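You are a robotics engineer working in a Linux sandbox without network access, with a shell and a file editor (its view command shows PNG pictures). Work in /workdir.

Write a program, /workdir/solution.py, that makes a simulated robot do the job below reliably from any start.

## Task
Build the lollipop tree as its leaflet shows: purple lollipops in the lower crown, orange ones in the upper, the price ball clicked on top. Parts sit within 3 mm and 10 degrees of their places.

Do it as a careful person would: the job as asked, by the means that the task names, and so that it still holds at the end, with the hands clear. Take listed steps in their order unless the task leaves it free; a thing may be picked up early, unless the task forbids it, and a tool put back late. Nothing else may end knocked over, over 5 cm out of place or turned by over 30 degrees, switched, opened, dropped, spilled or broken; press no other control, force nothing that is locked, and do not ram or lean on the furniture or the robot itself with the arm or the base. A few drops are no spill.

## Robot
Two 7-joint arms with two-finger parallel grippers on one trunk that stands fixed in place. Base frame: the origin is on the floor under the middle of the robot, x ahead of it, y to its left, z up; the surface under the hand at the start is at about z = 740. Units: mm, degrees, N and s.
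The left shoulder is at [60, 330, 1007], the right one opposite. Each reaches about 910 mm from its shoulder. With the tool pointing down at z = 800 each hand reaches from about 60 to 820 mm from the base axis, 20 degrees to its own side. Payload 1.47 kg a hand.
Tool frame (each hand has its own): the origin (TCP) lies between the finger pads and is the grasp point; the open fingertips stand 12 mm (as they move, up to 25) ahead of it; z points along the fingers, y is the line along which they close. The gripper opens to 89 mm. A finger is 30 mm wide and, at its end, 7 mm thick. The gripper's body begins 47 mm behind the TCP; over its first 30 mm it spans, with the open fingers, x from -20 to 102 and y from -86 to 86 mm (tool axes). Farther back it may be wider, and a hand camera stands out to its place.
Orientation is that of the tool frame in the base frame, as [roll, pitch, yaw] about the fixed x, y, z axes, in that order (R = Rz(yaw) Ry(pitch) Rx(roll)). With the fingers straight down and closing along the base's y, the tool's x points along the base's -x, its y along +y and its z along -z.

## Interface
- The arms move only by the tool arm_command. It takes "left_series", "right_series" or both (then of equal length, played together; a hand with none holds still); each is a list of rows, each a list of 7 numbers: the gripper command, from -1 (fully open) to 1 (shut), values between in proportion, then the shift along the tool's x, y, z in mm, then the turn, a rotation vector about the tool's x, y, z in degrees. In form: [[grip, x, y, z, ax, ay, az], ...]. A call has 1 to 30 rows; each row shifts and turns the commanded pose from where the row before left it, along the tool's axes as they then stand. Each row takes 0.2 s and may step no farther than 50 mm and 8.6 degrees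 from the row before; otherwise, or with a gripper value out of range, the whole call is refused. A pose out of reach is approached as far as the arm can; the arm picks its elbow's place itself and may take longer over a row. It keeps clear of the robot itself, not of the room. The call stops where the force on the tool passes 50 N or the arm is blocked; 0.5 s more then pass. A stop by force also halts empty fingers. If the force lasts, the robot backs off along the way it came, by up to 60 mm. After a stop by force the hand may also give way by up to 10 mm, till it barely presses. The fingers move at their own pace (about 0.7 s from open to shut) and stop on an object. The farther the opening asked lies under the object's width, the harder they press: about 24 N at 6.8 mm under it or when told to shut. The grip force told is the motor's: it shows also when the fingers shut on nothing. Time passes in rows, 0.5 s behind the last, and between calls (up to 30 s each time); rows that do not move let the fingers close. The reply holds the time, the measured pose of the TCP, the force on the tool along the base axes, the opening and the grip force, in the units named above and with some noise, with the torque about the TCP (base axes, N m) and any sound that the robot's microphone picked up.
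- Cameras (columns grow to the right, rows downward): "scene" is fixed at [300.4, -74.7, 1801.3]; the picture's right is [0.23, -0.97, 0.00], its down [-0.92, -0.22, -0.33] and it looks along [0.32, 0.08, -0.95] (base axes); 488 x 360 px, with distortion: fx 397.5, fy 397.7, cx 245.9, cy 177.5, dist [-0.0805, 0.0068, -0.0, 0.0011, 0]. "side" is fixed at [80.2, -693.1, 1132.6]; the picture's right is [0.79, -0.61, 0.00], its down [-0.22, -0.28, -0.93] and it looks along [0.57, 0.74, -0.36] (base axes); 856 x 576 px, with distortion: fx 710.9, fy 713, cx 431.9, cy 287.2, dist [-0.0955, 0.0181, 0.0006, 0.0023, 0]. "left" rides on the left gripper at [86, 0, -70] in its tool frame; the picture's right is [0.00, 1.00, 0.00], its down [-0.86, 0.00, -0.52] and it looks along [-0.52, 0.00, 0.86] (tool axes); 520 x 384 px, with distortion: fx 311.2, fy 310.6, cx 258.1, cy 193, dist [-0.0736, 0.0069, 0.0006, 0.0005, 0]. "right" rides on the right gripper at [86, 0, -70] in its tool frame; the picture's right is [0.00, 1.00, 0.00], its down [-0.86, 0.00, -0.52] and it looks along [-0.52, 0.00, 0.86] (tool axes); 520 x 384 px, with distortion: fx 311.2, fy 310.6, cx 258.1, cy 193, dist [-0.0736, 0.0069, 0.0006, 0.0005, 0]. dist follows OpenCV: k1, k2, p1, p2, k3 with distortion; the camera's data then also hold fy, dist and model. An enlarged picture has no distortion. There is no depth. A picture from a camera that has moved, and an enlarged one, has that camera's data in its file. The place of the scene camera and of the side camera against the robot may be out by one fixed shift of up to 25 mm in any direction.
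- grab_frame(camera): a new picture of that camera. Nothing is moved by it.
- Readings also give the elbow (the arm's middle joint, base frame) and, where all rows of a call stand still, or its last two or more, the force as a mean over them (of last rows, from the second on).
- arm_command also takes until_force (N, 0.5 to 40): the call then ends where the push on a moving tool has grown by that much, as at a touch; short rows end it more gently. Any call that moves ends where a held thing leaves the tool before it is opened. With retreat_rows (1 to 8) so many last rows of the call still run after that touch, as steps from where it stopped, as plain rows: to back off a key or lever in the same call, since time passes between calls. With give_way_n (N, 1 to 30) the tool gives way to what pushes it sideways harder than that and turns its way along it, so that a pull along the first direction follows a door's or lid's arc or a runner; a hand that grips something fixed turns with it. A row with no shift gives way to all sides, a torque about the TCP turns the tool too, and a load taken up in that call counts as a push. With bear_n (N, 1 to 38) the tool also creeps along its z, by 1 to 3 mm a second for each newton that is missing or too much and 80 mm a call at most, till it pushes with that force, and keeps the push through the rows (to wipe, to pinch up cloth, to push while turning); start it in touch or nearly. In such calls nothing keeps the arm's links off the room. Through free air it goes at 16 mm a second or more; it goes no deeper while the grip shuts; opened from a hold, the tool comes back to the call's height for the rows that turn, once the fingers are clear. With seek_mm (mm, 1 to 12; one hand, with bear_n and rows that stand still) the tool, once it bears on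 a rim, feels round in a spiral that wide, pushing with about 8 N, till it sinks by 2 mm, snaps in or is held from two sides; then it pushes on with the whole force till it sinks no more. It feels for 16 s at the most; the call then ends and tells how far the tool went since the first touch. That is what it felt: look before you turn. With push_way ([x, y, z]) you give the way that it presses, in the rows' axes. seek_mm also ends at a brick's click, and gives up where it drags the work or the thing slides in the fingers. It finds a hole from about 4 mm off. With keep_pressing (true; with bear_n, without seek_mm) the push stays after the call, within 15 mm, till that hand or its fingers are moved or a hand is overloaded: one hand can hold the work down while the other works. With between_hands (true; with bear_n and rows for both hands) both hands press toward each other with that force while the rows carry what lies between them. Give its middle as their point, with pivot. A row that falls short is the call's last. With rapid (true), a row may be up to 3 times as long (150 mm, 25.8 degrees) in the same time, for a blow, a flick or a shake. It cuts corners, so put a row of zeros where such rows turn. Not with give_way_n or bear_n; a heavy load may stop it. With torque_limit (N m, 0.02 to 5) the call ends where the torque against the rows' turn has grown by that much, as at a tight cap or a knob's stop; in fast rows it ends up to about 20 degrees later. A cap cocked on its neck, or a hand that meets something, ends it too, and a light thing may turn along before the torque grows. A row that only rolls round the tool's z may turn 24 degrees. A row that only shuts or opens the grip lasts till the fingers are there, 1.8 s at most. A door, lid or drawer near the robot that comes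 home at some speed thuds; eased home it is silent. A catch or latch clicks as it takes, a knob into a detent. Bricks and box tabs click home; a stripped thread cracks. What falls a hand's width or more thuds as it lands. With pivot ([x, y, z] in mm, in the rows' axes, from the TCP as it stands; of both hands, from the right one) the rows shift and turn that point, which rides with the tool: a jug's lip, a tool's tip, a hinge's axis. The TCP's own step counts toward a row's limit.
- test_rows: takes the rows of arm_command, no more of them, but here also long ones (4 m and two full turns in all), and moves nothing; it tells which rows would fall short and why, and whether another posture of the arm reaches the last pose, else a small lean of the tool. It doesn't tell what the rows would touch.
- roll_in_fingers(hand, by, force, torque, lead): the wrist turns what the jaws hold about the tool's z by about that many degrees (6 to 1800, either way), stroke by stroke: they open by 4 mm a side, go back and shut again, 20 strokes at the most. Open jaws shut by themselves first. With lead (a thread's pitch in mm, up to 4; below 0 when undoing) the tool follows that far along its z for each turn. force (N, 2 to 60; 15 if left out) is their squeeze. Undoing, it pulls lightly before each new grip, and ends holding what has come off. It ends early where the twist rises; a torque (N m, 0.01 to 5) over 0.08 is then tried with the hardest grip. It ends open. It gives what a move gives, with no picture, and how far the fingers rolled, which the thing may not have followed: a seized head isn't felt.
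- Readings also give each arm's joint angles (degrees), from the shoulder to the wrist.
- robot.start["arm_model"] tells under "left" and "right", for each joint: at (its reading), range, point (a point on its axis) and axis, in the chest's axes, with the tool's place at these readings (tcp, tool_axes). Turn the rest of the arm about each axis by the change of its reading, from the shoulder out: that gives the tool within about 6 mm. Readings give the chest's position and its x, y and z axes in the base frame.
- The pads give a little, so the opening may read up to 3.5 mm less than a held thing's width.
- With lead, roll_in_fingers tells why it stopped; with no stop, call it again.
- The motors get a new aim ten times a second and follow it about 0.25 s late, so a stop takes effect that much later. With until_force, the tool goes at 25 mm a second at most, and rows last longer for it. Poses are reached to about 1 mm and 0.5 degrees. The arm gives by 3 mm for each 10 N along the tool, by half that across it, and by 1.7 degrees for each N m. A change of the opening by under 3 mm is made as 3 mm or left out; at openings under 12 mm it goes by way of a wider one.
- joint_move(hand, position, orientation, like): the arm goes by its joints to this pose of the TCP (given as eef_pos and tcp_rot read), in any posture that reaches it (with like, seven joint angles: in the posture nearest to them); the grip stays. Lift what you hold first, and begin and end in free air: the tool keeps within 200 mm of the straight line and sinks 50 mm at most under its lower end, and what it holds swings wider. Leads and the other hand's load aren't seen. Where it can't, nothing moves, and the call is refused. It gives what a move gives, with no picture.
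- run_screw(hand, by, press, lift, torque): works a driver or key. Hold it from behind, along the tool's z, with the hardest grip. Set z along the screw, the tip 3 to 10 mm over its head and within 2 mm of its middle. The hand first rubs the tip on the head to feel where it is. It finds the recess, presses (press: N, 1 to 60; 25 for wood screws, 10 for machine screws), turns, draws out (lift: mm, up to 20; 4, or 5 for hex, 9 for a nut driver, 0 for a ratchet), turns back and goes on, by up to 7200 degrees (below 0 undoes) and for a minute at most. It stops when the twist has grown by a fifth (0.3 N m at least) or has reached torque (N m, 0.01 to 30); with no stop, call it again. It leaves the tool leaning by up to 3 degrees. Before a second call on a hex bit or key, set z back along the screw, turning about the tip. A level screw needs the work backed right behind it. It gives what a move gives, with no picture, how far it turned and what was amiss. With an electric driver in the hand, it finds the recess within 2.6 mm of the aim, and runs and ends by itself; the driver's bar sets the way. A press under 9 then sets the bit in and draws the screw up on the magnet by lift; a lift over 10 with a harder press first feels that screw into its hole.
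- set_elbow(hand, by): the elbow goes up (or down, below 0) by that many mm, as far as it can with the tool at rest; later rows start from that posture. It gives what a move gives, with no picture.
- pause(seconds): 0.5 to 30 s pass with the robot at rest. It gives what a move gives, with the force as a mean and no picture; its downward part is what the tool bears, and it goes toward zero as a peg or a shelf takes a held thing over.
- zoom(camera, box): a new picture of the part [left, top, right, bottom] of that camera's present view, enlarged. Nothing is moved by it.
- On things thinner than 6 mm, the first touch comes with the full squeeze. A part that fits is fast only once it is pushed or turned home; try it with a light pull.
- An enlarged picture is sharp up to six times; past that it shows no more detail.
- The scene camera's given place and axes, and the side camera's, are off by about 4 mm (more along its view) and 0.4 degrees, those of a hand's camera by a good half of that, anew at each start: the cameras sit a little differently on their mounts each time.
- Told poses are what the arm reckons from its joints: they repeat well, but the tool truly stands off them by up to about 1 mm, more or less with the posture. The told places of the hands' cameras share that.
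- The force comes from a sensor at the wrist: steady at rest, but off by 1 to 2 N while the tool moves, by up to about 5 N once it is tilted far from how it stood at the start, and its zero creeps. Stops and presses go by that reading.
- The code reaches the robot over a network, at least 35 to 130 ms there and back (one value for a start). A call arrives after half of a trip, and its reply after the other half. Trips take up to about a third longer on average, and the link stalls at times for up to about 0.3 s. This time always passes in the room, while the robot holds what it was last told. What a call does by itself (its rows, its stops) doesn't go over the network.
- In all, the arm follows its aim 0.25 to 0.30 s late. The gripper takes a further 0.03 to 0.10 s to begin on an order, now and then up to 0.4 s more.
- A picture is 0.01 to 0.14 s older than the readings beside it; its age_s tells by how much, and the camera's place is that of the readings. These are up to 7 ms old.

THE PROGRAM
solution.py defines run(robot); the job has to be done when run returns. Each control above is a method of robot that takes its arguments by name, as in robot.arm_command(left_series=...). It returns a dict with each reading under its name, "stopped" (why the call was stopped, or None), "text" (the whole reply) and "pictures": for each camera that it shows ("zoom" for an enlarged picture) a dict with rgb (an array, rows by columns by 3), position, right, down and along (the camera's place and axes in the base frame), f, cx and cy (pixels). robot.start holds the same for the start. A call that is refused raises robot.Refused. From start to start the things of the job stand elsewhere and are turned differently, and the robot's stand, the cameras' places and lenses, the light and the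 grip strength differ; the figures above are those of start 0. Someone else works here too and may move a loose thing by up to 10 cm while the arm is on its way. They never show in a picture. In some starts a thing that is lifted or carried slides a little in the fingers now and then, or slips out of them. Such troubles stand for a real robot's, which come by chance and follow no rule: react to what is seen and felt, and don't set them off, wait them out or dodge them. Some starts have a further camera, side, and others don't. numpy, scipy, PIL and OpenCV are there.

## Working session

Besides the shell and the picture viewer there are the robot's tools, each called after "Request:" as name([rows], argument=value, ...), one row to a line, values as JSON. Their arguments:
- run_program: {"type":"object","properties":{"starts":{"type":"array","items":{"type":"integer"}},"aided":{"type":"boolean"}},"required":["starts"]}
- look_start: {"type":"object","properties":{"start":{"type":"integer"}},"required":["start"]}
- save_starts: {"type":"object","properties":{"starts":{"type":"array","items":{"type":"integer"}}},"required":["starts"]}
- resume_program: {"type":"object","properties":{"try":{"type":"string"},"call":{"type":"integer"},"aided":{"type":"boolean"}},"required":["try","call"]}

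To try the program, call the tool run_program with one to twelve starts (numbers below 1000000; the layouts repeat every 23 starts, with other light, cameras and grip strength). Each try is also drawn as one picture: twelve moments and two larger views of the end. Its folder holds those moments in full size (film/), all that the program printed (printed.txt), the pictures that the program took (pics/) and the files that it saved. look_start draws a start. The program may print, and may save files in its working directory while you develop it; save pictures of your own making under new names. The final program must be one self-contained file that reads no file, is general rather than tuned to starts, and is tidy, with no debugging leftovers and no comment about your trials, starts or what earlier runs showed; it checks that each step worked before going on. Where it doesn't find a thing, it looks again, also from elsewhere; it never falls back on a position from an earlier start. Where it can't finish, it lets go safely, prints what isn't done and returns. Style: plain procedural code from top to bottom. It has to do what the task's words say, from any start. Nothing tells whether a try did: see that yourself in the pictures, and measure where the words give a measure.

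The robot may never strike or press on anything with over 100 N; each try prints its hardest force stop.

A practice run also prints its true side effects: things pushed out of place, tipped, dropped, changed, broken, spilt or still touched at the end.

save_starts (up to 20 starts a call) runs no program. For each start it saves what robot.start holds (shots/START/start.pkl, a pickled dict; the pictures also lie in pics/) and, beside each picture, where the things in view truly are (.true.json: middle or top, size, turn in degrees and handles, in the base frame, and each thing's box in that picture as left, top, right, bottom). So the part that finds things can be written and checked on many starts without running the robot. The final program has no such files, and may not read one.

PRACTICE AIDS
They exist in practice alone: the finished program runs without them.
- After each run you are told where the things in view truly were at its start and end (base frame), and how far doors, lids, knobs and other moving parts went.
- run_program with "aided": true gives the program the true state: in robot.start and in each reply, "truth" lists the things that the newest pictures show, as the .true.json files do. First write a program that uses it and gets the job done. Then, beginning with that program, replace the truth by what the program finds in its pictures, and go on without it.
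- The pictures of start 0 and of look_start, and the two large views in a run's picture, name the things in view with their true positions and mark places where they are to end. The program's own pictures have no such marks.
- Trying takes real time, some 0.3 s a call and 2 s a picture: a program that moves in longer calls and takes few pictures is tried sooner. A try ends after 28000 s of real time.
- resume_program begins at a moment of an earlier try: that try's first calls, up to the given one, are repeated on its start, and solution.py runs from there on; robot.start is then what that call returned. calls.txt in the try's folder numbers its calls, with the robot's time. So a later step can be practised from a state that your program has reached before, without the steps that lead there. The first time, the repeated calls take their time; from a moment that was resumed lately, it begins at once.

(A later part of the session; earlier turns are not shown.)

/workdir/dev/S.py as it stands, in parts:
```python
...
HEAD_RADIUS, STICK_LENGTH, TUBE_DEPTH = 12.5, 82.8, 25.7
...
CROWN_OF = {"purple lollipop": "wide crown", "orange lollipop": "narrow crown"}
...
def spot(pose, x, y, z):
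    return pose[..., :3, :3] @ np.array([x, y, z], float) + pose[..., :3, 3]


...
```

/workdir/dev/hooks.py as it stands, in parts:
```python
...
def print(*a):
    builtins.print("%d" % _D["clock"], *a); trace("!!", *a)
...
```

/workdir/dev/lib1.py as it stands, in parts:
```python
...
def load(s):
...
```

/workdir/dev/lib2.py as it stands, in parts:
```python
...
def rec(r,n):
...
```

Request:
run_program(starts=[29,32,33,36], aided=true)

```text
start 29: the program ran to its end; ended at 858 s after 649 calls; force stops 0; side effects: none; picture: runs/031_start29/film.png
truly, at the start (base frame, mm): black tree stand middle [541.0, 53.0, 817.0], turned 85.0 degrees; wide crown middle [780.0, 446.0, 761.0], turned 60.0 degrees; lollipop middle [474.0, 408.0, 748.0], turned -11.0 degrees; lollipop middle [753.0, 220.0, 748.0], turned 163.0 degrees; lollipop middle [729.0, 338.0, 748.0], turned 100.0 degrees; lollipop middle [395.0, -68.0, 748.0], turned -6.0 degrees; lollipop middle [728.0, -150.0, 748.0], turned -1.0 degrees; narrow crown middle [687.0, 32.0, 761.0], turned -60.0 degrees; lollipop middle [699.0, 257.0, 748.0], turned 2.0 degrees; lollipop middle [626.0, 252.0, 748.0], turned 43.0 degrees; lollipop middle [602.0, -325.0, 748.0], turned -15.0 degrees; lollipop middle [657.0, -103.0, 748.0], turned -172.0 degrees; lollipop middle [370.0, -204.0, 748.0], turned 142.0 degrees; white spacer middle [437.0, 301.0, 755.0], turned -96.0 degrees; red price ball middle [606.0, -234.0, 764.0], turned 98.0 degrees; wooden lollipop rack middle [540.0, -185.0, 756.0], turned -90.0 degrees
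truly, at the end (base frame, mm): black tree stand middle [541.0, 53.0, 817.0], turned 85.0 degrees; wide crown middle [542.0, 57.0, 781.0], turned 85.0 degrees; lollipop middle [503.0, 8.0, 805.0], turned -115.0 degrees; lollipop middle [547.0, 112.0, 805.0], turned 150.0 degrees; lollipop middle [487.0, 76.0, 805.0], turned -39.0 degrees; lollipop middle [572.0, 3.0, 805.0], turned 130.0 degrees; lollipop middle [599.0, 67.0, 805.0], turned 163.0 degrees; narrow crown middle [542.0, 50.0, 853.0], turned 86.0 degrees; lollipop middle [567.0, 83.0, 883.0], turned -32.0 degrees; lollipop middle [539.0, 14.0, 883.0], turned 1.0 degrees; lollipop middle [504.0, 44.0, 883.0], turned 50.0 degrees; lollipop middle [578.0, 38.0, 883.0], turned -152.0 degrees; lollipop middle [521.0, 86.0, 883.0], turned -33.0 degrees; white spacer middle [542.0, 53.0, 817.0], turned 13.0 degrees; red price ball middle [541.0, 53.0, 906.0], turned 115.0 degrees; wooden lollipop rack middle [524.0, 294.0, 756.0], turned -84.0 degrees
857 The tree is built.

start 32: the program ran to its end; ended at 1560 s after 1118 calls; force stops 0; side effects: none; picture: runs/031_start32/film.png
truly, at the start (base frame, mm): black tree stand middle [413.0, 157.0, 817.0], turned -142.0 degrees; wide crown middle [677.0, 315.0, 761.0], turned 86.0 degrees; lollipop middle [355.0, 518.0, 748.0], turned 101.0 degrees; lollipop middle [759.0, 190.0, 748.0], turned 172.0 degrees; lollipop middle [680.0, -40.0, 748.0], turned 62.0 degrees; lollipop middle [329.0, -26.0, 748.0], turned 73.0 degrees; lollipop middle [583.0, 189.0, 748.0], turned -106.0 degrees; narrow crown middle [698.0, 214.0, 761.0], turned -2.0 degrees; lollipop middle [730.0, 484.0, 748.0], turned 2.0 degrees; lollipop middle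 [639.0, 103.0, 748.0], turned -107.0 degrees; lollipop middle [424.0, -156.0, 748.0], turned 93.0 degrees; lollipop middle [599.0, -181.0, 748.0], turned 19.0 degrees; lollipop middle [795.0, -155.0, 748.0], turned -66.0 degrees; white spacer middle [638.0, 397.0, 755.0], turned 142.0 degrees; red price ball middle [455.0, -13.0, 764.0], turned 153.0 degrees; wooden lollipop rack middle [540.0, -85.0, 756.0], turned -90.0 degrees
truly, at the end (base frame, mm): black tree stand middle [412.0, 157.0, 817.0], turned -142.0 degrees; wide crown middle [413.0, 153.0, 781.0], turned -70.0 degrees; lollipop middle [433.0, 102.0, 805.0], turned 165.0 degrees; lollipop middle [363.0, 190.0, 805.0], turned -148.0 degrees; lollipop middle [366.0, 120.0, 805.0], turned -126.0 degrees; lollipop middle [428.0, 214.0, 805.0], turned -121.0 degrees; lollipop middle [471.0, 159.0, 805.0], turned 167.0 degrees; narrow crown middle [409.0, 157.0, 853.0], turned 2.0 degrees; lollipop middle [443.0, 182.0, 883.0], turned -55.0 degrees; lollipop middle [373.0, 156.0, 883.0], turned 132.0 degrees; lollipop middle [398.0, 194.0, 883.0], turned -19.0 degrees; lollipop middle [401.0, 119.0, 883.0], turned -156.0 degrees; lollipop middle [445.0, 136.0, 883.0], turned -129.0 degrees; white spacer middle [412.0, 157.0, 817.0], turned 74.0 degrees; red price ball middle [412.0, 157.0, 906.0], turned 166.0 degrees; thick gum packet middle [541.0, -491.0, 758.0], turned 0.0 degrees
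1543 Trying again: the fingers met something beside the orange lollipop
1560 The tree is built.

start 33: the program ran to its end; ended at 863 s after 715 calls; force stops 0; side effects: none; picture: runs/031_start33/film.png
truly, at the start (base frame, mm): black tree stand middle [704.0, -62.0, 817.0], turned 94.0 degrees; wide crown middle [653.0, 423.0, 761.0], turned 46.0 degrees; lollipop middle [624.0, 82.0, 748.0], turned -56.0 degrees; lollipop middle [367.0, 311.0, 748.0], turned -40.0 degrees; lollipop middle [420.0, -27.0, 748.0], turned 28.0 degrees; lollipop middle [350.0, -285.0, 748.0], turned -145.0 degrees; lollipop middle [651.0, -244.0, 748.0], turned -25.0 degrees; narrow crown middle [754.0, -315.0, 761.0], turned 1.0 degrees; lollipop middle [652.0, 239.0, 748.0], turned 22.0 degrees; lollipop middle [590.0, -36.0, 748.0], turned -137.0 degrees; lollipop middle [467.0, 57.0, 748.0], turned 164.0 degrees; lollipop middle [739.0, -203.0, 748.0], turned -5.0 degrees; lollipop middle [754.0, -453.0, 748.0], turned 117.0 degrees; white spacer middle [372.0, 120.0, 755.0], turned 45.0 degrees; red price ball middle [501.0, -86.0, 764.0], turned 152.0 degrees; wooden lollipop rack middle [540.0, 205.0, 756.0], turned -90.0 degrees
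truly, at the end (base frame, mm): black tree stand middle [704.0, -62.0, 817.0], turned 94.0 degrees; wide crown middle [702.0, -65.0, 781.0], turned -118.0 degrees; lollipop middle [757.0, -36.0, 805.0], turned 42.0 degrees; lollipop middle [646.0, -51.0, 805.0], turned -26.0 degrees; lollipop middle [746.0, -104.0, 805.0], turned 150.0 degrees; lollipop middle [696.0, -3.0, 805.0], turned 68.0 degrees; lollipop middle [677.0, -114.0, 805.0], turned 32.0 degrees; narrow crown middle [702.0, -63.0, 853.0], turned 26.0 degrees; lollipop middle [710.0, -101.0, 883.0], turned 11.0 degrees; lollipop middle [743.0, -69.0, 883.0], turned 85.0 degrees; lollipop middle [677.0, -33.0, 883.0], turned -14.0 degrees; lollipop middle [723.0, -27.0, 883.0], turned 149.0 degrees; lollipop middle [669.0, -79.0, 883.0], turned 131.0 degrees; white spacer middle [704.0, -62.0, 817.0], turned -46.0 degrees; red price ball middle [704.0, -62.0, 906.0], turned 170.0 degrees; wooden lollipop rack middle [540.0, 205.0, 756.0], turned -90.0 degrees
862 The tree is built.

start 36: the program ran to its end; ended at 817 s after 660 calls; force stops 0; side effects: none; picture: runs/031_start36/film.png
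truly, at the start (base frame, mm): black tree stand middle [542.0, -15.0, 817.0], turned -179.0 degrees; wide crown middle [736.0, 255.0, 761.0], turned 65.0 degrees; lollipop middle [473.0, 153.0, 748.0], turned -114.0 degrees; lollipop middle [549.0, 431.0, 748.0], turned -49.0 degrees; lollipop middle [510.0, 237.0, 748.0], turned 179.0 degrees; lollipop middle [459.0, -276.0, 748.0], turned -11.0 degrees; lollipop middle [697.0, -48.0, 748.0], turned -81.0 degrees; narrow crown middle [744.0, -179.0, 761.0], turned 86.0 degrees; lollipop middle [712.0, 41.0, 748.0], turned 123.0 degrees; lollipop middle [695.0, 116.0, 748.0], turned -153.0 degrees; lollipop middle [742.0, -85.0, 748.0], turned -31.0 degrees; lollipop middle [805.0, -367.0, 748.0], turned -163.0 degrees; lollipop middle [413.0, -89.0, 748.0], turned 36.0 degrees; white spacer middle [795.0, 35.0, 755.0], turned 79.0 degrees; red price ball middle [716.0, -256.0, 764.0], turned 121.0 degrees; wooden lollipop rack middle [590.0, 255.0, 756.0], turned -90.0 degrees
truly, at the end (base frame, mm): black tree stand middle [542.0, -15.0, 817.0], turned -179.0 degrees; wide crown middle [538.0, -15.0, 781.0], turned -179.0 degrees; lollipop middle [590.0, -49.0, 805.0], turned 129.0 degrees; lollipop middle [589.0, 21.0, 805.0], turned 21.0 degrees; lollipop middle [525.0, -71.0, 805.0], turned 89.0 degrees; lollipop middle [522.0, 41.0, 805.0], turned 125.0 degrees; lollipop middle [483.0, -15.0, 805.0], turned 31.0 degrees; narrow crown middle [543.0, -17.0, 853.0], turned 109.0 degrees; lollipop middle [510.0, 8.0, 883.0], turned -8.0 degrees; lollipop middle [554.0, -52.0, 883.0], turned 24.0 degrees; lollipop middle [553.0, 23.0, 883.0], turned 11.0 degrees; lollipop middle [510.0, -38.0, 883.0],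 turned -157.0 degrees; lollipop middle [581.0, -14.0, 883.0], turned 119.0 degrees; white spacer middle [542.0, -14.0, 817.0], turned -35.0 degrees; red price ball middle [542.0, -15.0, 906.0], turned -158.0 degrees; wooden lollipop rack middle [590.0, 255.0, 756.0], turned -90.0 degrees
423 Trying again: the purple lollipop can't be taken as planned
817 The tree is built.
```

```bash
cd /workdir && for s in 29 32 33 36; do echo "== $s"; python3 dev/one.py 031:$s | sed -E 's/ seen[^ ]*//g' | tail -n +6; done
```

```text
== 29
246/181 pur r c1.5 [ 726 -183] a-68 S.. out-1.1 tw-0.0,-0.0(0.7 0.8) T-0.5
286/212 pur l c1.7 [ 390 -104] a-67 S.. out-1.5 tw-0.3,-8.0(0.6 0.0) T-0.7
327/244 pur l c5.6 [762 252] a52 sk-20 roll-3 S REF.. out-1.2 tw0.3,0.4(0.8 0.8) T0.2
364/274 pur l LAYING c7.2 [466 372] w25/31 a-82 sk-20 roll-4 LAID
404/290 pur r c2.1 [374 -19] a-68 S.. out-1.5 tw0.4,0.1(0.5 0.7) T-0.8
443/321 pur l LAYING c3.9 [763 342] a-82 LAID
489/340 pur l c2.1 [351 77] a-68 S REF.. out-1.1 tw-1.8,-1.5(0.6 0.7) tw-5.0,-4.6(0.6 0.7) T-0.2
524/372 ora r c2.0 [652 -68] a-75 S.. out-0.7 tw-4.3,-4.7(0.9 0.9) tw-3.6,-4.1(0.9 0.9) tw-0.3,-1.0(0.9 0.8) T-1.1
573/412 ora l c1.5 [700 219] a-67 S.. out-1.1 tw-0.2,-0.1(0.8 0.8) T-0.4
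612/443 ora l c2.1 [650 225] a-75 S.. out-1.6 tw1.3,-0.0(0.6 0.8) tw-0.2,-0.1(0.7 0.8) T-0.7
647/476 ora l c1.5 [ 391 -175] a-67 S REF.. out-1.2 tw0.5,0.5(1.0 0.8) T0.1
687/507 ora r c1.6 [ 593 -358] a-68 S.. out0.1 tw1.1,0.6(0.8 0.8) tw3.1,2.6(0.9 0.8) tw4.7,4.2(0.8 0.8) T-0.4 tw2.5,2.3(0.8 0.7) tw4.3,4.5(0.9 0.7)
739/576 INSPECTED ['purple lollipop', 'orange lollipop'] l PRESSING c2.4 [465 81] a15 h.23#256 h.30#257 tw2.0,2.3(0.8 0.8) tw0.6,1.0(0.8 0.7) tw-0.3,0.0(0.8 0.7) l PRESSING c2.4 [510 95] a15 roll-1 h.33#261 h.33#262 tw1.6,2.2(0.9 0.8) tw1.0,1.5(0.9 0.8) tw0.5,1.0(0.9 0.8) tw-0.2,-0.2(1.0 0.8) tw0.1,0.5(0.9 0.8)
847/643 INSPECTED [] !857 The tree is built.!
== 32
350/266 pri l c0.3 [454 -12] w35/47 a-8 S.. <snap> out0.2 T0.1
386/295 pur l c1.7 [549 199] a-68 S.. out-0.2 tw0.7,0.7(0.6 0.8) tw0.3,0.2(0.6 0.8) T-0.2
425/328 pur l c1.1 [362 -35] a-68 S.. out-0.1 tw2.1,1.7(0.6 0.8) tw0.5,0.3(0.6 0.8) T0.1
462/362 pur l c2.1 [389 525] a-75 S.. out-0.1 tw0.3,-7.6(0.6 0.0) T-0.7
498/391 pur l c5.0 [763 225] a52 sk-20 roll-3 S.. out-1.1 tw0.1,-0.0(0.8 0.7) T0.8
536/421 pur r LAYING c3.0 [710 -56] a-90 LAID
584/440 pur l c2.1 [328 -73] a-75 S.. out0.0 tw-0.1,3.0(0.6 0.0) tw2.8,7.9(0.6 0.0) tw5.6,-5.2(0.7 0.0) T0.9
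629/478 ora l c2.0 [731 449] a-75 S.. out-0.5 tw6.1,-6.6(0.8 0.4) tw1.5,1.7(0.8 0.9) tw1.2,1.0(0.8 0.9) T-0.4
669/515 ora r c1.6 [ 762 -168] a-67 S.. out-1.2 tw-0.2,0.7(0.8 0.9) T-1.5
713/546 ora l c2.0 [ 458 -154] a-75 S... out-1.8 tw-1.2,-1.3(0.9 0.8) tw-0.2,-8.6(0.8 0.6) tw-13.6,-8.4(0.2 0.5) T0.1
764/589 ora r c1.7 [ 609 -213] a-68 S REF.... out-0.1 tw6.9,-16.0(0.9 0.2) tw4.3,4.5(0.9 0.8) tw0.7,0.8(0.9 0.9) T-0.5
818/635 ora l c3.9 [605 113] a-82 S.. out-0.2 tw-0.6,-8.2(0.7 0.6) T0.3 tw-0.6,-0.7(0.8 0.7) tw0.0,-9.1(0.8 0.6)
877/698 INSPECTED ['orange lollipop'] l PRESSING c1.9 [394 106] a8 roll1 h.00#364 h.00#365 tw0.0,-10.9(0.7 0.6) tw2.9,-8.5(0.6 0.6) tw5.9,-7.9(0.6 0.5) tw7.3,7.2(0.8 0.7) tw7.4,-7.1(0.7 0.5)
943/747 INSPECTED ['purple lollipop'] l PRESSING c2.4 [451 85] a-23 h.00#410 h.53#411 tw7.0,7.0(0.8 0.7) tw0.6,0.4(0.8 0.7) tw0.9,0.5(0.9 0.7) tw0.9,-8.7(0.8 0.6)
1005/792 INSPECTED ['orange lollipop'] l PRESSING c1.9 [458 186] a7 tw-0.5,-10.0(0.8 0.6) tw3.4,-9.2(0.6 0.5) tw5.3,-7.6(0.6 0.5) tw7.3,7.1(0.8 0.7) tw7.4,-6.4(0.7 0.4)
1071/840 INSPECTED ['purple lollipop', 'orange lollipop'] l PRESSING c2.4 [451 85] a-22 h.53#488 h.53#489 tw7.1,7.2(0.8 0.8) tw0.0,-0.1(0.8 0.7) r PRESSING c2.4 [451 194] a-38 roll-1 h.53#492 tw1.9,0.5(0.1 0.8) tw0.7,0.2(0.9 0.8) tw0.6,-8.6(0.8 0.6)
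1190/903 INSPECTED ['orange lollipop'] l PRESSING c1.9 [457 187] a7 roll-1 tw-0.4,-9.7(0.7 0.6) tw2.4,-9.2(0.7 0.6) tw4.0,-8.4(0.7 0.6) tw7.3,7.2(0.8 0.7) tw7.4,-5.3(0.7 0.4)
1256/951 INSPECTED ['purple lollipop', 'orange lollipop'] l PRESSING c2.4 [451 85] a-22 tw7.1,7.1(0.7 0.8) tw0.1,-0.1(0.8 0.7) r PRESSING c2.4 [452 194] a-45 roll-1 h.53#572 h.52#573 tw2.3,0.6(0.3 0.8) tw0.6,0.1(0.9 0.8) tw0.5,-8.5(0.8 0.6)
1377/1013 INSPECTED ['orange lollipop'] l PRESSING c1.9 [457 186] a8 roll-1 tw-0.4,-9.0(0.8 0.6) tw2.5,-10.6(0.7 0.6) tw5.8,-8.0(0.7 0.5) tw7.3,7.3(0.8 0.7) tw7.5,-5.4(0.7 0.4)
1444/1061 INSPECTED ['purple lollipop', 'orange lollipop'] l PRESSING c2.4 [451 85] a-23 h.53#649 h.50#650 tw7.0,7.1(0.8 0.8) tw1.1,0.9(0.8 0.8) tw0.9,0.5(0.7 0.8) l PRESSING c2.4 [462 133] a-0 roll-1 !1543 thing beside the orange lollipop! tw0.5,0.0(0.9 0.7) tw-0.0,0.4(0.7 0.9)
1548/1114 INSPECTED [] !1560 The tree is built.!
== 33
248/190 pur l c2.2 [594 62] a-68 S.. out-5.3 S.. out-6.2 S.. out-7.3 S.. out-6.5 S... out-4.6 S... out-5.0 LAID
381/291 pur l c1.6 [316 69] a-68 S... out-0.9 tw7.6,7.7(0.7 0.8) tw2.6,2.9(0.8 0.8) tw-0.1,0.0(0.7 0.8) T-0.3
420/329 pur r c2.2 [436 -57] a-68 S REF.. out-0.1 tw-0.8,-1.0(0.5 0.8) tw-0.5,-0.7(0.6 0.8) tw-0.1,-0.3(0.5 0.8) T-0.2
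466/367 pur r c2.1 [ 330 -256] a-68 S REF... out-0.2 tw-1.1,-4.2(0.6 0.0) tw-1.1,-4.1(0.6 0.0) tw0.3,-8.1(0.6 0.0) T-0.4
508/408 pur r c2.0 [ 636 -274] a-68 S.. out-0.8 tw0.1,0.1(0.5 0.7) T-0.5
543/438 pur l c1.9 [343 283] a-68 S.. out-1.0 tw-1.6,-0.4(0.5 0.8) tw-5.2,-4.1(0.5 0.8) T-0.3
585/473 ora l c2.0 [565 -10] a-75 S REF REF.. out-0.6 tw-3.1,-4.6(0.8 0.9) tw-2.3,-3.7(0.8 0.9) tw1.5,-0.2(0.9 0.8) T-0.0
631/512 ora r c1.8 [ 736 -237] a-67 S.. out-0.1 tw-0.3,-0.1(0.9 0.8) T-0.3
670/544 ora l c2.0 [665 205] a-75 S.... out-2.0 tw0.4,-0.7(0.7 0.8) T-1.2
713/583 ora l c1.6 [477 90] a-68 S REF... out-0.9 tw0.4,0.0(1.0 0.8) T-0.6
751/617 ora r LAYING c3.8 [ 784 -437] a-98 LAID
798/636 ora l c1.7 [325 86] a-68 S REF.. out-0.4 tw0.0,1.1(0.8 0.9) tw2.1,7.7(0.8 0.2) tw4.1,-5.9(0.8 0.0) T-0.6 tw0.3,-0.1(0.8 0.6) tw0.1,-0.3(0.9 0.8)
852/706 INSPECTED [] !862 The tree is built.!
== 36
248/192 pur r c2.1 [441 166] a-68 S.. out-1.0 tw0.6,0.5(0.6 0.8) T0.0
285/222 pur l c2.1 [520 410] a-67 S.. out-1.4 tw-1.2,-1.5(0.6 0.8) tw1.3,1.0(0.6 0.8) tw1.1,0.9(0.6 0.8) T-0.5
332/260 pur l c2.1 [509 274] a-68 S.. out-1.4 tw-0.2,0.3(0.6 0.7) T-0.0
369/290 pur r c2.1 [ 453 -310] a-68 S.. out-1.1 tw-1.0,-0.7(0.7 0.7) tw-0.7,-0.8(0.7 0.7) tw0.0,0.1(0.7 0.7) T-0.7
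413/329 pur !423 llipop can't be taken as planned!
437/343 propped purple lollipop [663.5 -53.7 752.8] 0.97 #123
437/343 pur r c4.3 [663 -53] w25/31 a-75 S REF.. out-0.3 tw-1.3,8.0(0.4 0.3) T-0.3
477/374 ora l c2.7 [ 434 -116] a-75 S.. out-1.0 tw-0.0,0.4(0.7 0.8) T-0.3
519/407 ora l c1.8 [677 149] a-68 S.. out-0.2 tw0.3,1.0(0.9 0.9) tw-1.6,-1.4(0.9 0.8) tw-0.8,-0.3(0.9 0.9) T-0.8
558/442 ora r c2.2 [ 728 -114] a-68 S.... out0.0 tw-0.6,-8.5(0.9 0.0) T-0.2
603/483 ora r c2.3 [ 795 -336] a30 S.. out-1.3 tw-2.5,-2.7(0.9 0.8) tw-2.4,-2.6(0.8 0.8) tw-0.5,-0.6(0.8 0.8) T0.0
640/519 ora l LAYING c4.1 [739 59] a90 LAID
690/538 ora r c1.5 [334 118] a-68 S.. out-0.7 tw-0.4,-7.6(0.8 0.0) tw2.9,-3.1(0.9 0.5) tw7.2,6.8(0.9 0.8) T-0.6 tw0.7,0.6(1.0 0.8) tw6.8,6.8(0.9 0.8)
745/608 INSPECTED ['orange lollipop'] r PRESSING c1.9 [504 -51] a7 roll1 tw6.9,6.9(0.9 0.8) tw1.0,1.3(0.8 0.8) tw0.6,0.6(0.9 0.8) tw0.0,-0.1(0.9 0.7) tw0.2,-0.1(0.9 0.8)
807/656 INSPECTED [] !817 The tree is built.!
```

```bash
cd /workdir && awk -F/ '$1>=228 && $1<=325' runs/031_start33/trace.txt | grep -v ' leg ' | cut -c1-120 | head -70; cat dev/lib2.py
```

```text
229/169 hold 0.96 [0.9 0.7 -0.9] 0.51 #44
229/169 seat 0.00 [30.6 41.8 1.2 64.8 -1.6 51.1 3.0]
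231/171 hold 0.95 [-0.1 -0.2 -0.3] 0.65 #45
231/173  anchor left narrow crown 0.99 [0.5 -0.0 0.3] 0.40 #46
231/173  anchor right narrow crown 0.88 [1.1 0.0 -0.1] 0.39 #47
231/173  sight 0.96 [-0.1 0.5 0.1] 0.59 0.58 #48
231/173  miss [-0.4 0.1 28.5] 28.50
234/175 hold 0.96 [-0.0 0.1 -0.1] 0.57 #49
234/177  anchor left narrow crown 0.97 [0.5 -0.1 0.2] 0.49 #50
234/177  anchor right narrow crown 0.87 [1.2 -0.0 -0.2] 0.40 #51
234/177  sight 0.99 [-0.3 0.4 -0.5] 0.29 0.24 #52
234/177  miss [-0.4 -0.1 -0.4] 0.56
244/182   < arm_command  snap
244/182  pushed [1.0 0.2 0.5] [-5.7 3.9 15.8]
246/184 hold 0.98 [0.1 0.1 -0.0] 0.42 #53
246/184  out 0.61
248/188  anchor left narrow crown 0.98 [0.6 -0.4 0.3] 0.23 #54
248/188  anchor right narrow crown 0.88 [1.2 -0.0 -0.2] 0.43 #55
248/188  seat seen 1.00 [0.0 0.2 0.3] 0.11 #56
248/190  TRUTH [704.0 -62.0 906.0] 0 off [0.2 -0.0 0.1]
248/190 PLAN purple lollipop l c2.1 at [593  61] w25/37 a-68 sk-0 o[-0. 17.] roll-0
256/194 confirm purple lollipop 0.78 [1.1 1.3 -0.0] #57
256/194 pick l c2.2 at [594  62] w25/37 a-68 sk-0 o[ 0. 17.] roll-0
266/200 hold 0.88 [1.1 0.2 -1.3] 6.57 #58
266/200 seat 3.24 [11.6 56.6 14.4 61.9 45.1 31.2 -33.0]
271/203 hold 0.82 [-0.2 0.6 -0.7] 0.36 #59
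271/205  anchor left wide crown 0.65 [0.4 0.6 -0.0] 0.05 #60
271/205  anchor right wide crown 0.84 [1.2 0.1 -0.1] 0.07 #61
271/205  sight 0.81 [0.0 -0.1 0.1] 0.06 0.04 #62
271/205  miss [0.7 1.3 28.8] 28.85
274/207 hold 0.86 [0.2 -0.1 -0.4] 0.55 #63
274/209  anchor left wide crown 0.66 [0.6 0.7 -0.1] 0.21 #64
274/209  anchor right wide crown 0.83 [1.2 0.1 -0.0] 0.05 #65
274/209  sight 0.85 [-0.0 0.1 -0.3] 0.10 0.04 #66
274/209  miss [-0.7 -0.2 0.3] 0.92
282/211  pushed [0.3 0.2 -6.4] [-0.7 0.4 0.0]
283/213 hold 0.85 [0.4 -0.1 -0.2] 0.20 #67
283/213  out -5.27
286/214 seat 3.32 [12.4 58.5 10.6 58.3 53.8 37.6 -42.0]
287/216 hold 0.88 [-0.6 -0.2 0.3] 0.23 #68
287/218  anchor left wide crown 0.65 [0.7 0.9 -0.0] 0.09 #69
287/218  anchor right wide crown 0.84 [1.2 0.1 -0.1] 0.08 #70
287/218  sight 0.90 [-0.8 -0.4 -0.1] 0.08 0.07 #71
287/218  miss [-0.9 1.0 28.0] 28.08
290/220 hold 0.86 [0.2 -0.0 -0.1] 0.10 #72
290/222  anchor left wide crown 0.66 [0.7 0.8 -0.1] 0.16 #73
290/222  anchor right wide crown 0.83 [1.1 0.1 -0.1] 0.03 #74
290/222  sight 0.86 [0.1 0.3 -0.3] 0.16 0.06 #75
290/222  miss [0.3 -0.5 0.3] 0.64
297/224  pushed [0.3 -0.7 -6.6] [-0.8 0.3 0.1]
297/225 hold 0.85 [0.5 0.0 0.1] 0.32 #76
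297/225  out -6.21
301/226 seat 3.33 [11.3 58.9 12.4 58.1 52.1 37.7 -42.0]
301/227 hold 0.86 [-0.2 0.4 0.1] 0.32 #77
301/229  anchor left wide crown 0.67 [0.6 0.8 -0.1] 0.21 #78
301/229  anchor right wide crown 0.83 [1.3 0.6 0.1] 0.19 #79
301/229  sight 0.88 [-0.5 0.8 -0.1] 0.63 0.61 #80
301/229  miss [-2.1 0.6 28.7] 28.83
303/231 hold 0.87 [-0.2 -0.0 -0.5] 0.13 #81
303/233  anchor left wide crown 0.64 [0.5 0.8 -0.1] 0.19 #82
303/233  anchor right wide crown 0.83 [1.3 0.7 0.1] 0.16 #83
303/233  sight 0.86 [0.0 -0.0 -0.0] 0.14 0.03 #84
303/233  miss [-0.1 -0.5 0.3] 0.74
310/235  pushed [2.0 -0.1 -7.5] [-0.2 -0.2 0.2]
310/236 hold 0.85 [0.2 0.3 0.1] 0.16 #85
310/236  out -7.27
314/237 seat 3.29 [12.2 56.5 14.0 62.1 42.4 30.2 -30.0]
315/239 hold 0.86 [-0.1 -0.5 0.4] 1.06 #86
315/241  anchor left wide crown 0.67 [-0.0 1.1 -0.0] 3.43 #87
315/241  anchor right wide crown 0.81 [0.7 0.7 0.0] 3.61 #88
import sys,json,os; sys.path.insert(0,'/workdir/dev')
from lib1 import *
_idx={}
def rundir(r): return glob.glob('/workdir/runs/%s'%r.replace(':','_start'))[0]+'/'
def rec(r,n):
    R=rundir(r)
    if R not in _idx:
        fs=sorted(glob.glob(R+'pics/*.json'),key=lambda f:int(f.split('/')[-1].split('_')[0]));fs=[f for f in fs if 'true' not in f];js=[json.load(open(f)) for f in fs]
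        _idx[R]=(fs,np.array([j['position']+j['right']+[j['f'],j['cx'],j['cy']] for j in js]))
    d=pickle.load(open(R+'dbg/%d.pkl'%n,'rb'));fs,K=_idx[R]
    for v in d['views']:
        k=np.r_[v['told'][:3,3],v['told'][:3,0],v['lens'][0,0],v['lens'][:2,2]];e=np.abs(K-k).sum(1);i=np.argmin(e)
        if e[i]>1: print('no pic',n,e[i])
        rgb=np.array(Image.open(fs[i][:-4]+'png').convert('RGB'))
        v['image']=cv2.GaussianBlur((rgb/v['colour']*TABLE_COLOUR).astype(np.float32),(0,0),.7)
    return d
def cellof(r,n): return pickle.load(open(rundir(r)+'dbg/cell%d.pkl'%n,'rb'))
def sweep_views(r):
    R=rundir(r);c=pickle.load(open(sorted(glob.glob(R+'dbg/cell*.pkl'))[0],'rb'));V=[]
    fs=[f for f in sorted(glob.glob(R+'pics/0[0-3]?_[lr]*.json')) if '000' not in f and 'true' not in f]
    for f in fs:
        j=json.load(open(f));j['rgb']=np.array(Image.open(f[:-4]+'png').convert('RGB'));a=c['arms'][f.split('_')[-1][:-5]]
        a['opening']=0;v=make_view(a,j);v['fingers']=moved(v['told']@inv(camera_in_tool()),finger_solids(0))
        if not V or length(V[-1]['told'][:3,3]-v['told'][:3,3])>1: V.append(v)
    return c,V[:6]
if __name__=='__main__':
    ims=[]
    for a in sys.argv[1:]:
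        if ':' in a: r=a;continue
        d=rec(r,int(a))
        for v in d['views']:
            im=u8(v['image'])
            for kind,pose,*bl in d['show']: draw(v,kind,pose,im,bl[0] if bl else ())
            cv2.putText(im,'%s %s %s'%(r,a,d['label']),(4,22),0,.7,(0,0,255),2);ims.append(im)
    sheet(ims,min(3,len(ims)) if len(ims)!=4 else 2,w=None if len(ims)<=6 else 440)
```

```bash
cd /workdir/dev && python3 lib2.py 031:33 66 67 75 76
```

```text
(no output)
```

View /tmp/o.png

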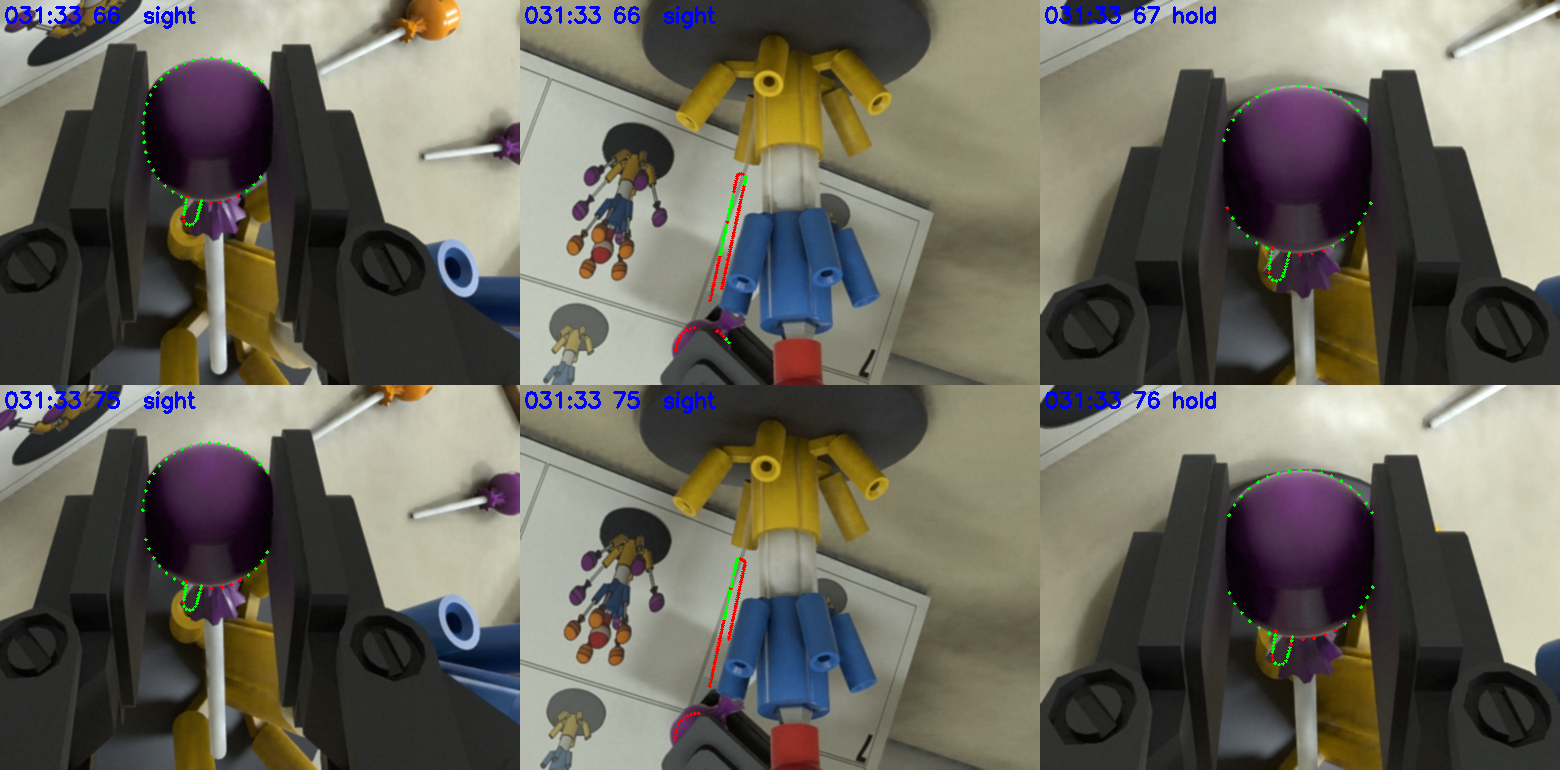

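```bash
cd /workdir/dev && python3 lib2.py 031:33 57 58 59 && cat lib1.py && cat t2[5-8].py | head -80; cat hs.py | head -40
```

```text
import sys,pickle,glob,time; sys.path.insert(0,'/workdir/dev')
from S import *
import S
from PIL import Image
np.set_printoptions(precision=2,suppress=True,linewidth=170)
def load(s):
    f=sorted(glob.glob(f'/workdir/runs/00[67]_start{s}/rec.pkl'))[-1]
    rec,truth=pickle.load(open(f,'rb'))
    st=pickle.load(open(f'/workdir/shots/{s}/start.pkl','rb'))
    cell={'arms':{h:dict(arm_links(st,h),name=h,mount=np.eye(4),load=None) for h in('left','right')},'room':[],'clutter':[],'parts':[],'stand':None}
    take_readings(cell,st)
    for h,a in cell['arms'].items():
        p=[r for r in rec if r[1]==h][0][2]
        a['table colour']=np.median(p['rgb'][20:260,60:-60].reshape(-1,3),0)
    out=[]
    for label,h,p,tool,op in rec:
        a=cell['arms'][h];a['tool']=tool;a['opening']=op
        v=make_view(a,p);v['hand']=h;v['rgb']=p['rgb'];out.append((label,v))
    return cell,out,truth
def u8(im,g=150): return np.clip(im*g,0,255).astype(np.uint8)
def sheet(ims,cols,out='/tmp/o.png',w=None):
    if w: ims=[cv2.resize(i,(w,int(w*i.shape[0]/i.shape[1])),interpolation=cv2.INTER_AREA) for i in ims]
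    H=max(i.shape[0] for i in ims);W=max(i.shape[1] for i in ims);R=-(-len(ims)//cols)
    o=np.zeros((R*H,cols*W,3),np.uint8)
    for k,i in enumerate(ims):
        if i.ndim==2:i=np.dstack([i]*3)
        o[k//cols*H:k//cols*H+i.shape[0],k%cols*W:k%cols*W+i.shape[1]]=i
    Image.fromarray(o).save(out)
def draw(v,kind,pose,im=None,blockers=(),txt=None):
    im=u8(v['image']) if im is None else im
    P,n,o,c,px=edges_of(v,kind,pose,0.8,blockers)
    m=ramp(c,0.05,0.3)*ramp(np.abs(o)-0.6*px,0.8,0.3)
    for p,k in zip(project(v,P),m): cv2.circle(im,(int(p[0]*16),int(p[1]*16)),22,(0,255,0) if k>.5 else (255,0,0),-1,shift=4)
    if txt: cv2.putText(im,txt,(5,30),0,1,(0,0,255),2)
    return im
from t24 import *
import time
# chain the holds of each grip as the program would; report jumps
ims=[]
for r in sys.argv[1:]:
    hold=None;line=''
    for l in open(rundir(r)+'trace.txt'):
        w=l.split()
        if w[1]=='PLAN': c=cellof(r,int(w[0].split('/')[1]));bl=solids_of(tree_things(c))
        if w[1]=='pick':
            hold=None
            if line: print(line)
            line=''
        if w[1]!='hold': continue
        n=int(w[-1][1:]);d=rec(r,n);k=d['show'][0][0];v=d['views'][0];tool=d['tool']
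        if k not in CROWN_OF: continue
        if hold is None: hold=inv(tool)@d['prior'];line=r+' #%d'%n;cnt=0
        cnt+=1
        if cnt>12: continue
        p,s=match_held(v,k,tool@hold,tool,(0,5),bl)
        H=inv(tool)@p;j=length((H-hold)@[0,0,-82,1]);e=truth_of(d,p);ray=unit(p[:3,3]-v['camera'][:3,3])
        lat=length(e-ray*(e@ray))
        line+=' %d/%.0f'%(s*100,j)+('(T%.1f)'%lat if lat>1.8 else '')+('#%d'%n if (j>3 and cnt>1) or s<.6 else '')
        if (j>3 and cnt>1) or s<.6: ims.append(draw(v,k,p,u8(v['image']),bl,txt=r+' %d'%n))
        if s>.55: hold=H
    print(line)
sheet(ims[:16],4,w=400)
from t24 import *
def spacer_recs(r):
    for l in open(rundir(r)+'trace.txt'):
        w=l.split()
        if w[1] in('hold','confirm'):
            n=int(w[-1][1:]);d=pickle.load(open(rundir(r)+'dbg/%d.pkl'%n,'rb'))
            if d['show'][0][0]=='spacer': yield n,w[1]
if __name__=='__main__':
  ims=[]
  for r in ['012:0','012:1','012:2','012:3']:
    out=r
    for i,(n,lab) in enumerate(spacer_recs(r)):
        d=rec(r,n);p=d['show'][0][1];v=d['views'][0]
        T=[t for t in d['truth'] if 'spacer' in t['name']]
        yaw=np.degrees(np.arctan2(p[1,0],p[0,0]))
        out+=' %s%d:%.1f'%(lab[0],n,wrap(yaw-T[0]['yaw'],36)) if T else ''
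        if i in(0,1,3):
            c=project(v,spot(p,0,0,30)[None])[0];rad=16*v['lens'][0,0]/length(spot(p,0,0,30)-v['camera'][:3,3])
            k=200/rad;M=np.array([[k,0,200-k*c[0]],[0,k,200-k*c[1]]])
            im=cv2.warpAffine(v['image'],M,(400,400),flags=cv2.INTER_CUBIC)
            im=np.ascontiguousarray(np.clip(im[...,::-1]/np.percentile(im,99.5)*255,0,255).astype(np.uint8))
            for q in project(v,place(p,turned([(10.9,30)],5))): cv2.circle(im,tuple(int(x) for x in M@np.r_[q,1]),2,(0,0,255),-1)
            for q in project(v,place(p,turned([(12.5,30)],24))): cv2.circle(im,tuple(int(x) for x in M@np.r_[q,1]),1,(0,255,0),-1)
            cv2.putText(im,'%s %d'%(r,n),(4,22),0,.7,(0,0,255),2);ims.append(im)
    print(out)
  sheet(ims,4)
from t26 import *
D=[(r,n,lab,rec(r,n)) for r in ['012:0','012:1','012:2','012:3'] for i,(n,lab) in enumerate(spacer_recs(r)) if i<5 or n>105]
for R,z in [(8.3,3),(8.45,3),(8.6,3),(8.75,3),(8.45,1.5),(8.45,4.5),(8.6,1.5)]:
    SHAPES['spacer']['bore']=[turned([(R,q)],5) for q in (z,30-z)];O=[];out='';sh=[]
    for r,n,lab,d in D:
        v=d['views'][0];p=d['show'][0][1]
        if lab=='hold': p,s=fit([v],'spacer',p,HELD_SPREAD,axes=d['tool'])
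        else: p,s=fit([v],'spacer',p,lying_spread('spacer'))
        P,N,o,c,px=edges_of(v,'spacer',p,.8,());L=place(inv(p),P);m=(length(L[:,:2])<10)&(c>.3)
        O+=[(zz>15,oo) for zz,oo in zip(L[m,2],o[m])]
        T=[t for t in d['truth'] if 'spacer' in t['name']];sh.append(s)
        out+=' %.1f'%wrap(np.degrees(np.arctan2(p[1,0],p[0,0]))-T[0]['yaw'],36)
    O=np.array(O);print(R,z,np.round([np.median(O[O[:,0]==k,1]) for k in(0,1)],2),'%.3f'%np.mean(sh),out)
from t26 import *
for r in ['012:0','012:1','012:2','012:3']:
    out=r
    for n,lab in spacer_recs(r):
        d=rec(r,n);v=d['views'][0];p=d['show'][0][1]
        if lab=='confirm':
            p,s=match(v,'spacer',(p@turn('z',25))[None],lying_spread('spacer'));dy=inv(d['show'][0][1])@p;hold=None
        else:
            if hold is None: hold=inv(d['tool'])@d['prior']@dy
            p,s=match_held(v,'spacer',d['tool']@hold,d['tool'],(0,5),());hold=inv(d['tool'])@p
        T=[t for t in d['truth'] if 'spacer' in t['name']]
        out+=' %s%.1f/%d'%(lab[0],wrap(np.degrees(np.arctan2(p[1,0],p[0,0]))-T[0]['yaw'],72),s*100)
    print(out)
from lib2 import *
import re
H=[];LEGS=[]
for R in sum([glob.glob('/workdir/runs/%s_start*/'%a) for a in sys.argv[1:]],[]):
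    cs=sorted(glob.glob(R+'dbg/cell*.pkl'))
    if not cs: continue
    c=pickle.load(open(cs[0],'rb'));q={};held=False;t0=0
    for l in open(R+'trace.txt'):
        t=int(l.split('/')[0]);w=l.split()
        if w[1]=='pick': held=True;n=0
        if w[1] in('out','lay','!!') and held: held=False;LEGS.append(n)
        if w[1]=='leg':
            a,b=[np.array(x.split(),float) for x in re.findall(r'\[(.*?)\]',l)]
            if held:
                n+=1
                P=link_poses(c['arms'][w[2]],np.linspace(q[w[2]],a,12))[3][:,:3,3]; dt=max(t-t0-.7,.6)
                for p,v in zip(P[1:],length(np.diff(P,axis=0))/(dt/11)): H.append((p[2]-740,p[0],v,dt/11))
            q[w[2]]=a+b
        t0=t
H=np.array(H);print('carries',len(LEGS),np.bincount(LEGS),'s each',H[:,3].sum()/len(LEGS))
for k,b in ((0,[0,100,150,200,250,300,350,400,500,900]),(1,[0,200,250,300,350,400,500,1000]),(2,[0,50,100,150,200,300,400,900])):
    print(b,(np.histogram(H[:,k],b,weights=H[:,3])[0]/H[:,3].sum()).round(2))
```

View /tmp/o.png

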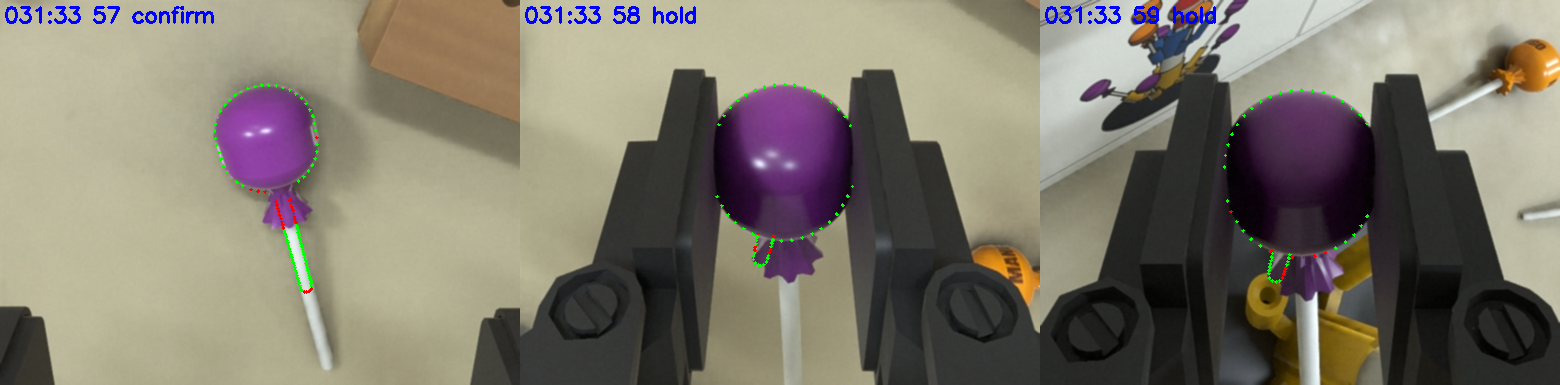

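```bash
cd /workdir/dev && python3 - <<'E'
from lib2 import *
d=rec('031:33',57);p=d['show'][0][1];print(p[:3,3],spot(p,0,0,-STICK_LENGTH))
import re
bad=0;n=0
for R in sorted(glob.glob('/workdir/runs/0[123]*/')):
    fs=sorted(glob.glob(R+'dbg/cell*.pkl'),key=lambda f:int(re.findall(r'cell(\d+)',f)[0]))
    if not fs or R<'/workdir/runs/017': continue
    c=pickle.load(open(fs[0],'rb'))
    z=[(spot(q['pose'],0,0,-STICK_LENGTH)[2]-740) for q in c['parts'] if q['kind'] in CROWN_OF and not q['seated']]
    print(R[14:-1],[int(v) for v in z if abs(v-2)>5],end='; ')
E
grep twist ../runs/031_start32/trace.txt | sed -n '17,24p'; python3 lib2.py 031:32 $(grep twist ../runs/031_start32/trace.txt | sed -n '15p;20p;22p' | sed 's/.*#//')
```

```text
[594.92  62.93 752.8 ] [655.64 100.15 710.57]
017_start4 []; 017_start5 []; 017_start6 []; 017_start7 [-3]; 018_start4 []; 019_start10 [-10]; 019_start11 [-3]; 019_start8 []; 019_start9 [7]; 022_start15 [-3]; 022_start17 []; 022_start21 [-20]; 022_start4 []; 023_start24 [7, -3]; 023_start25 []; 023_start26 [-3]; 023_start27 []; 023_start38 []; 024_start21 []; 024_start28 [-3]; 024_start44 []; 024_start67 []; 025_start44 []; 027_start28 [34]; 029_start29 []; 029_start30 [-27]; 029_start36 [-19]; 029_start40 []; 030_start30 [-27]; 031_start29 [-3]; 031_start32 []; 031_start33 [-24]; 031_start36 [-20]; 808/622  twist [6.9 -16.0] 0.91 0.21 #306
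811/625  twist [4.3 4.5] 0.94 0.89 #307
814/628  twist [0.7 0.8] 0.94 0.92 #308
864/661  twist [-0.6 -8.2] 0.79 0.67 #323
877/674  twist [-0.6 -0.7] 0.83 0.78 #329
877/676  twist [0.0 -9.1] 0.83 0.69 #330
926/708  twist [0.0 -10.9] 0.76 0.68 #366
930/711  twist [2.9 -8.5] 0.68 0.61 #367
```

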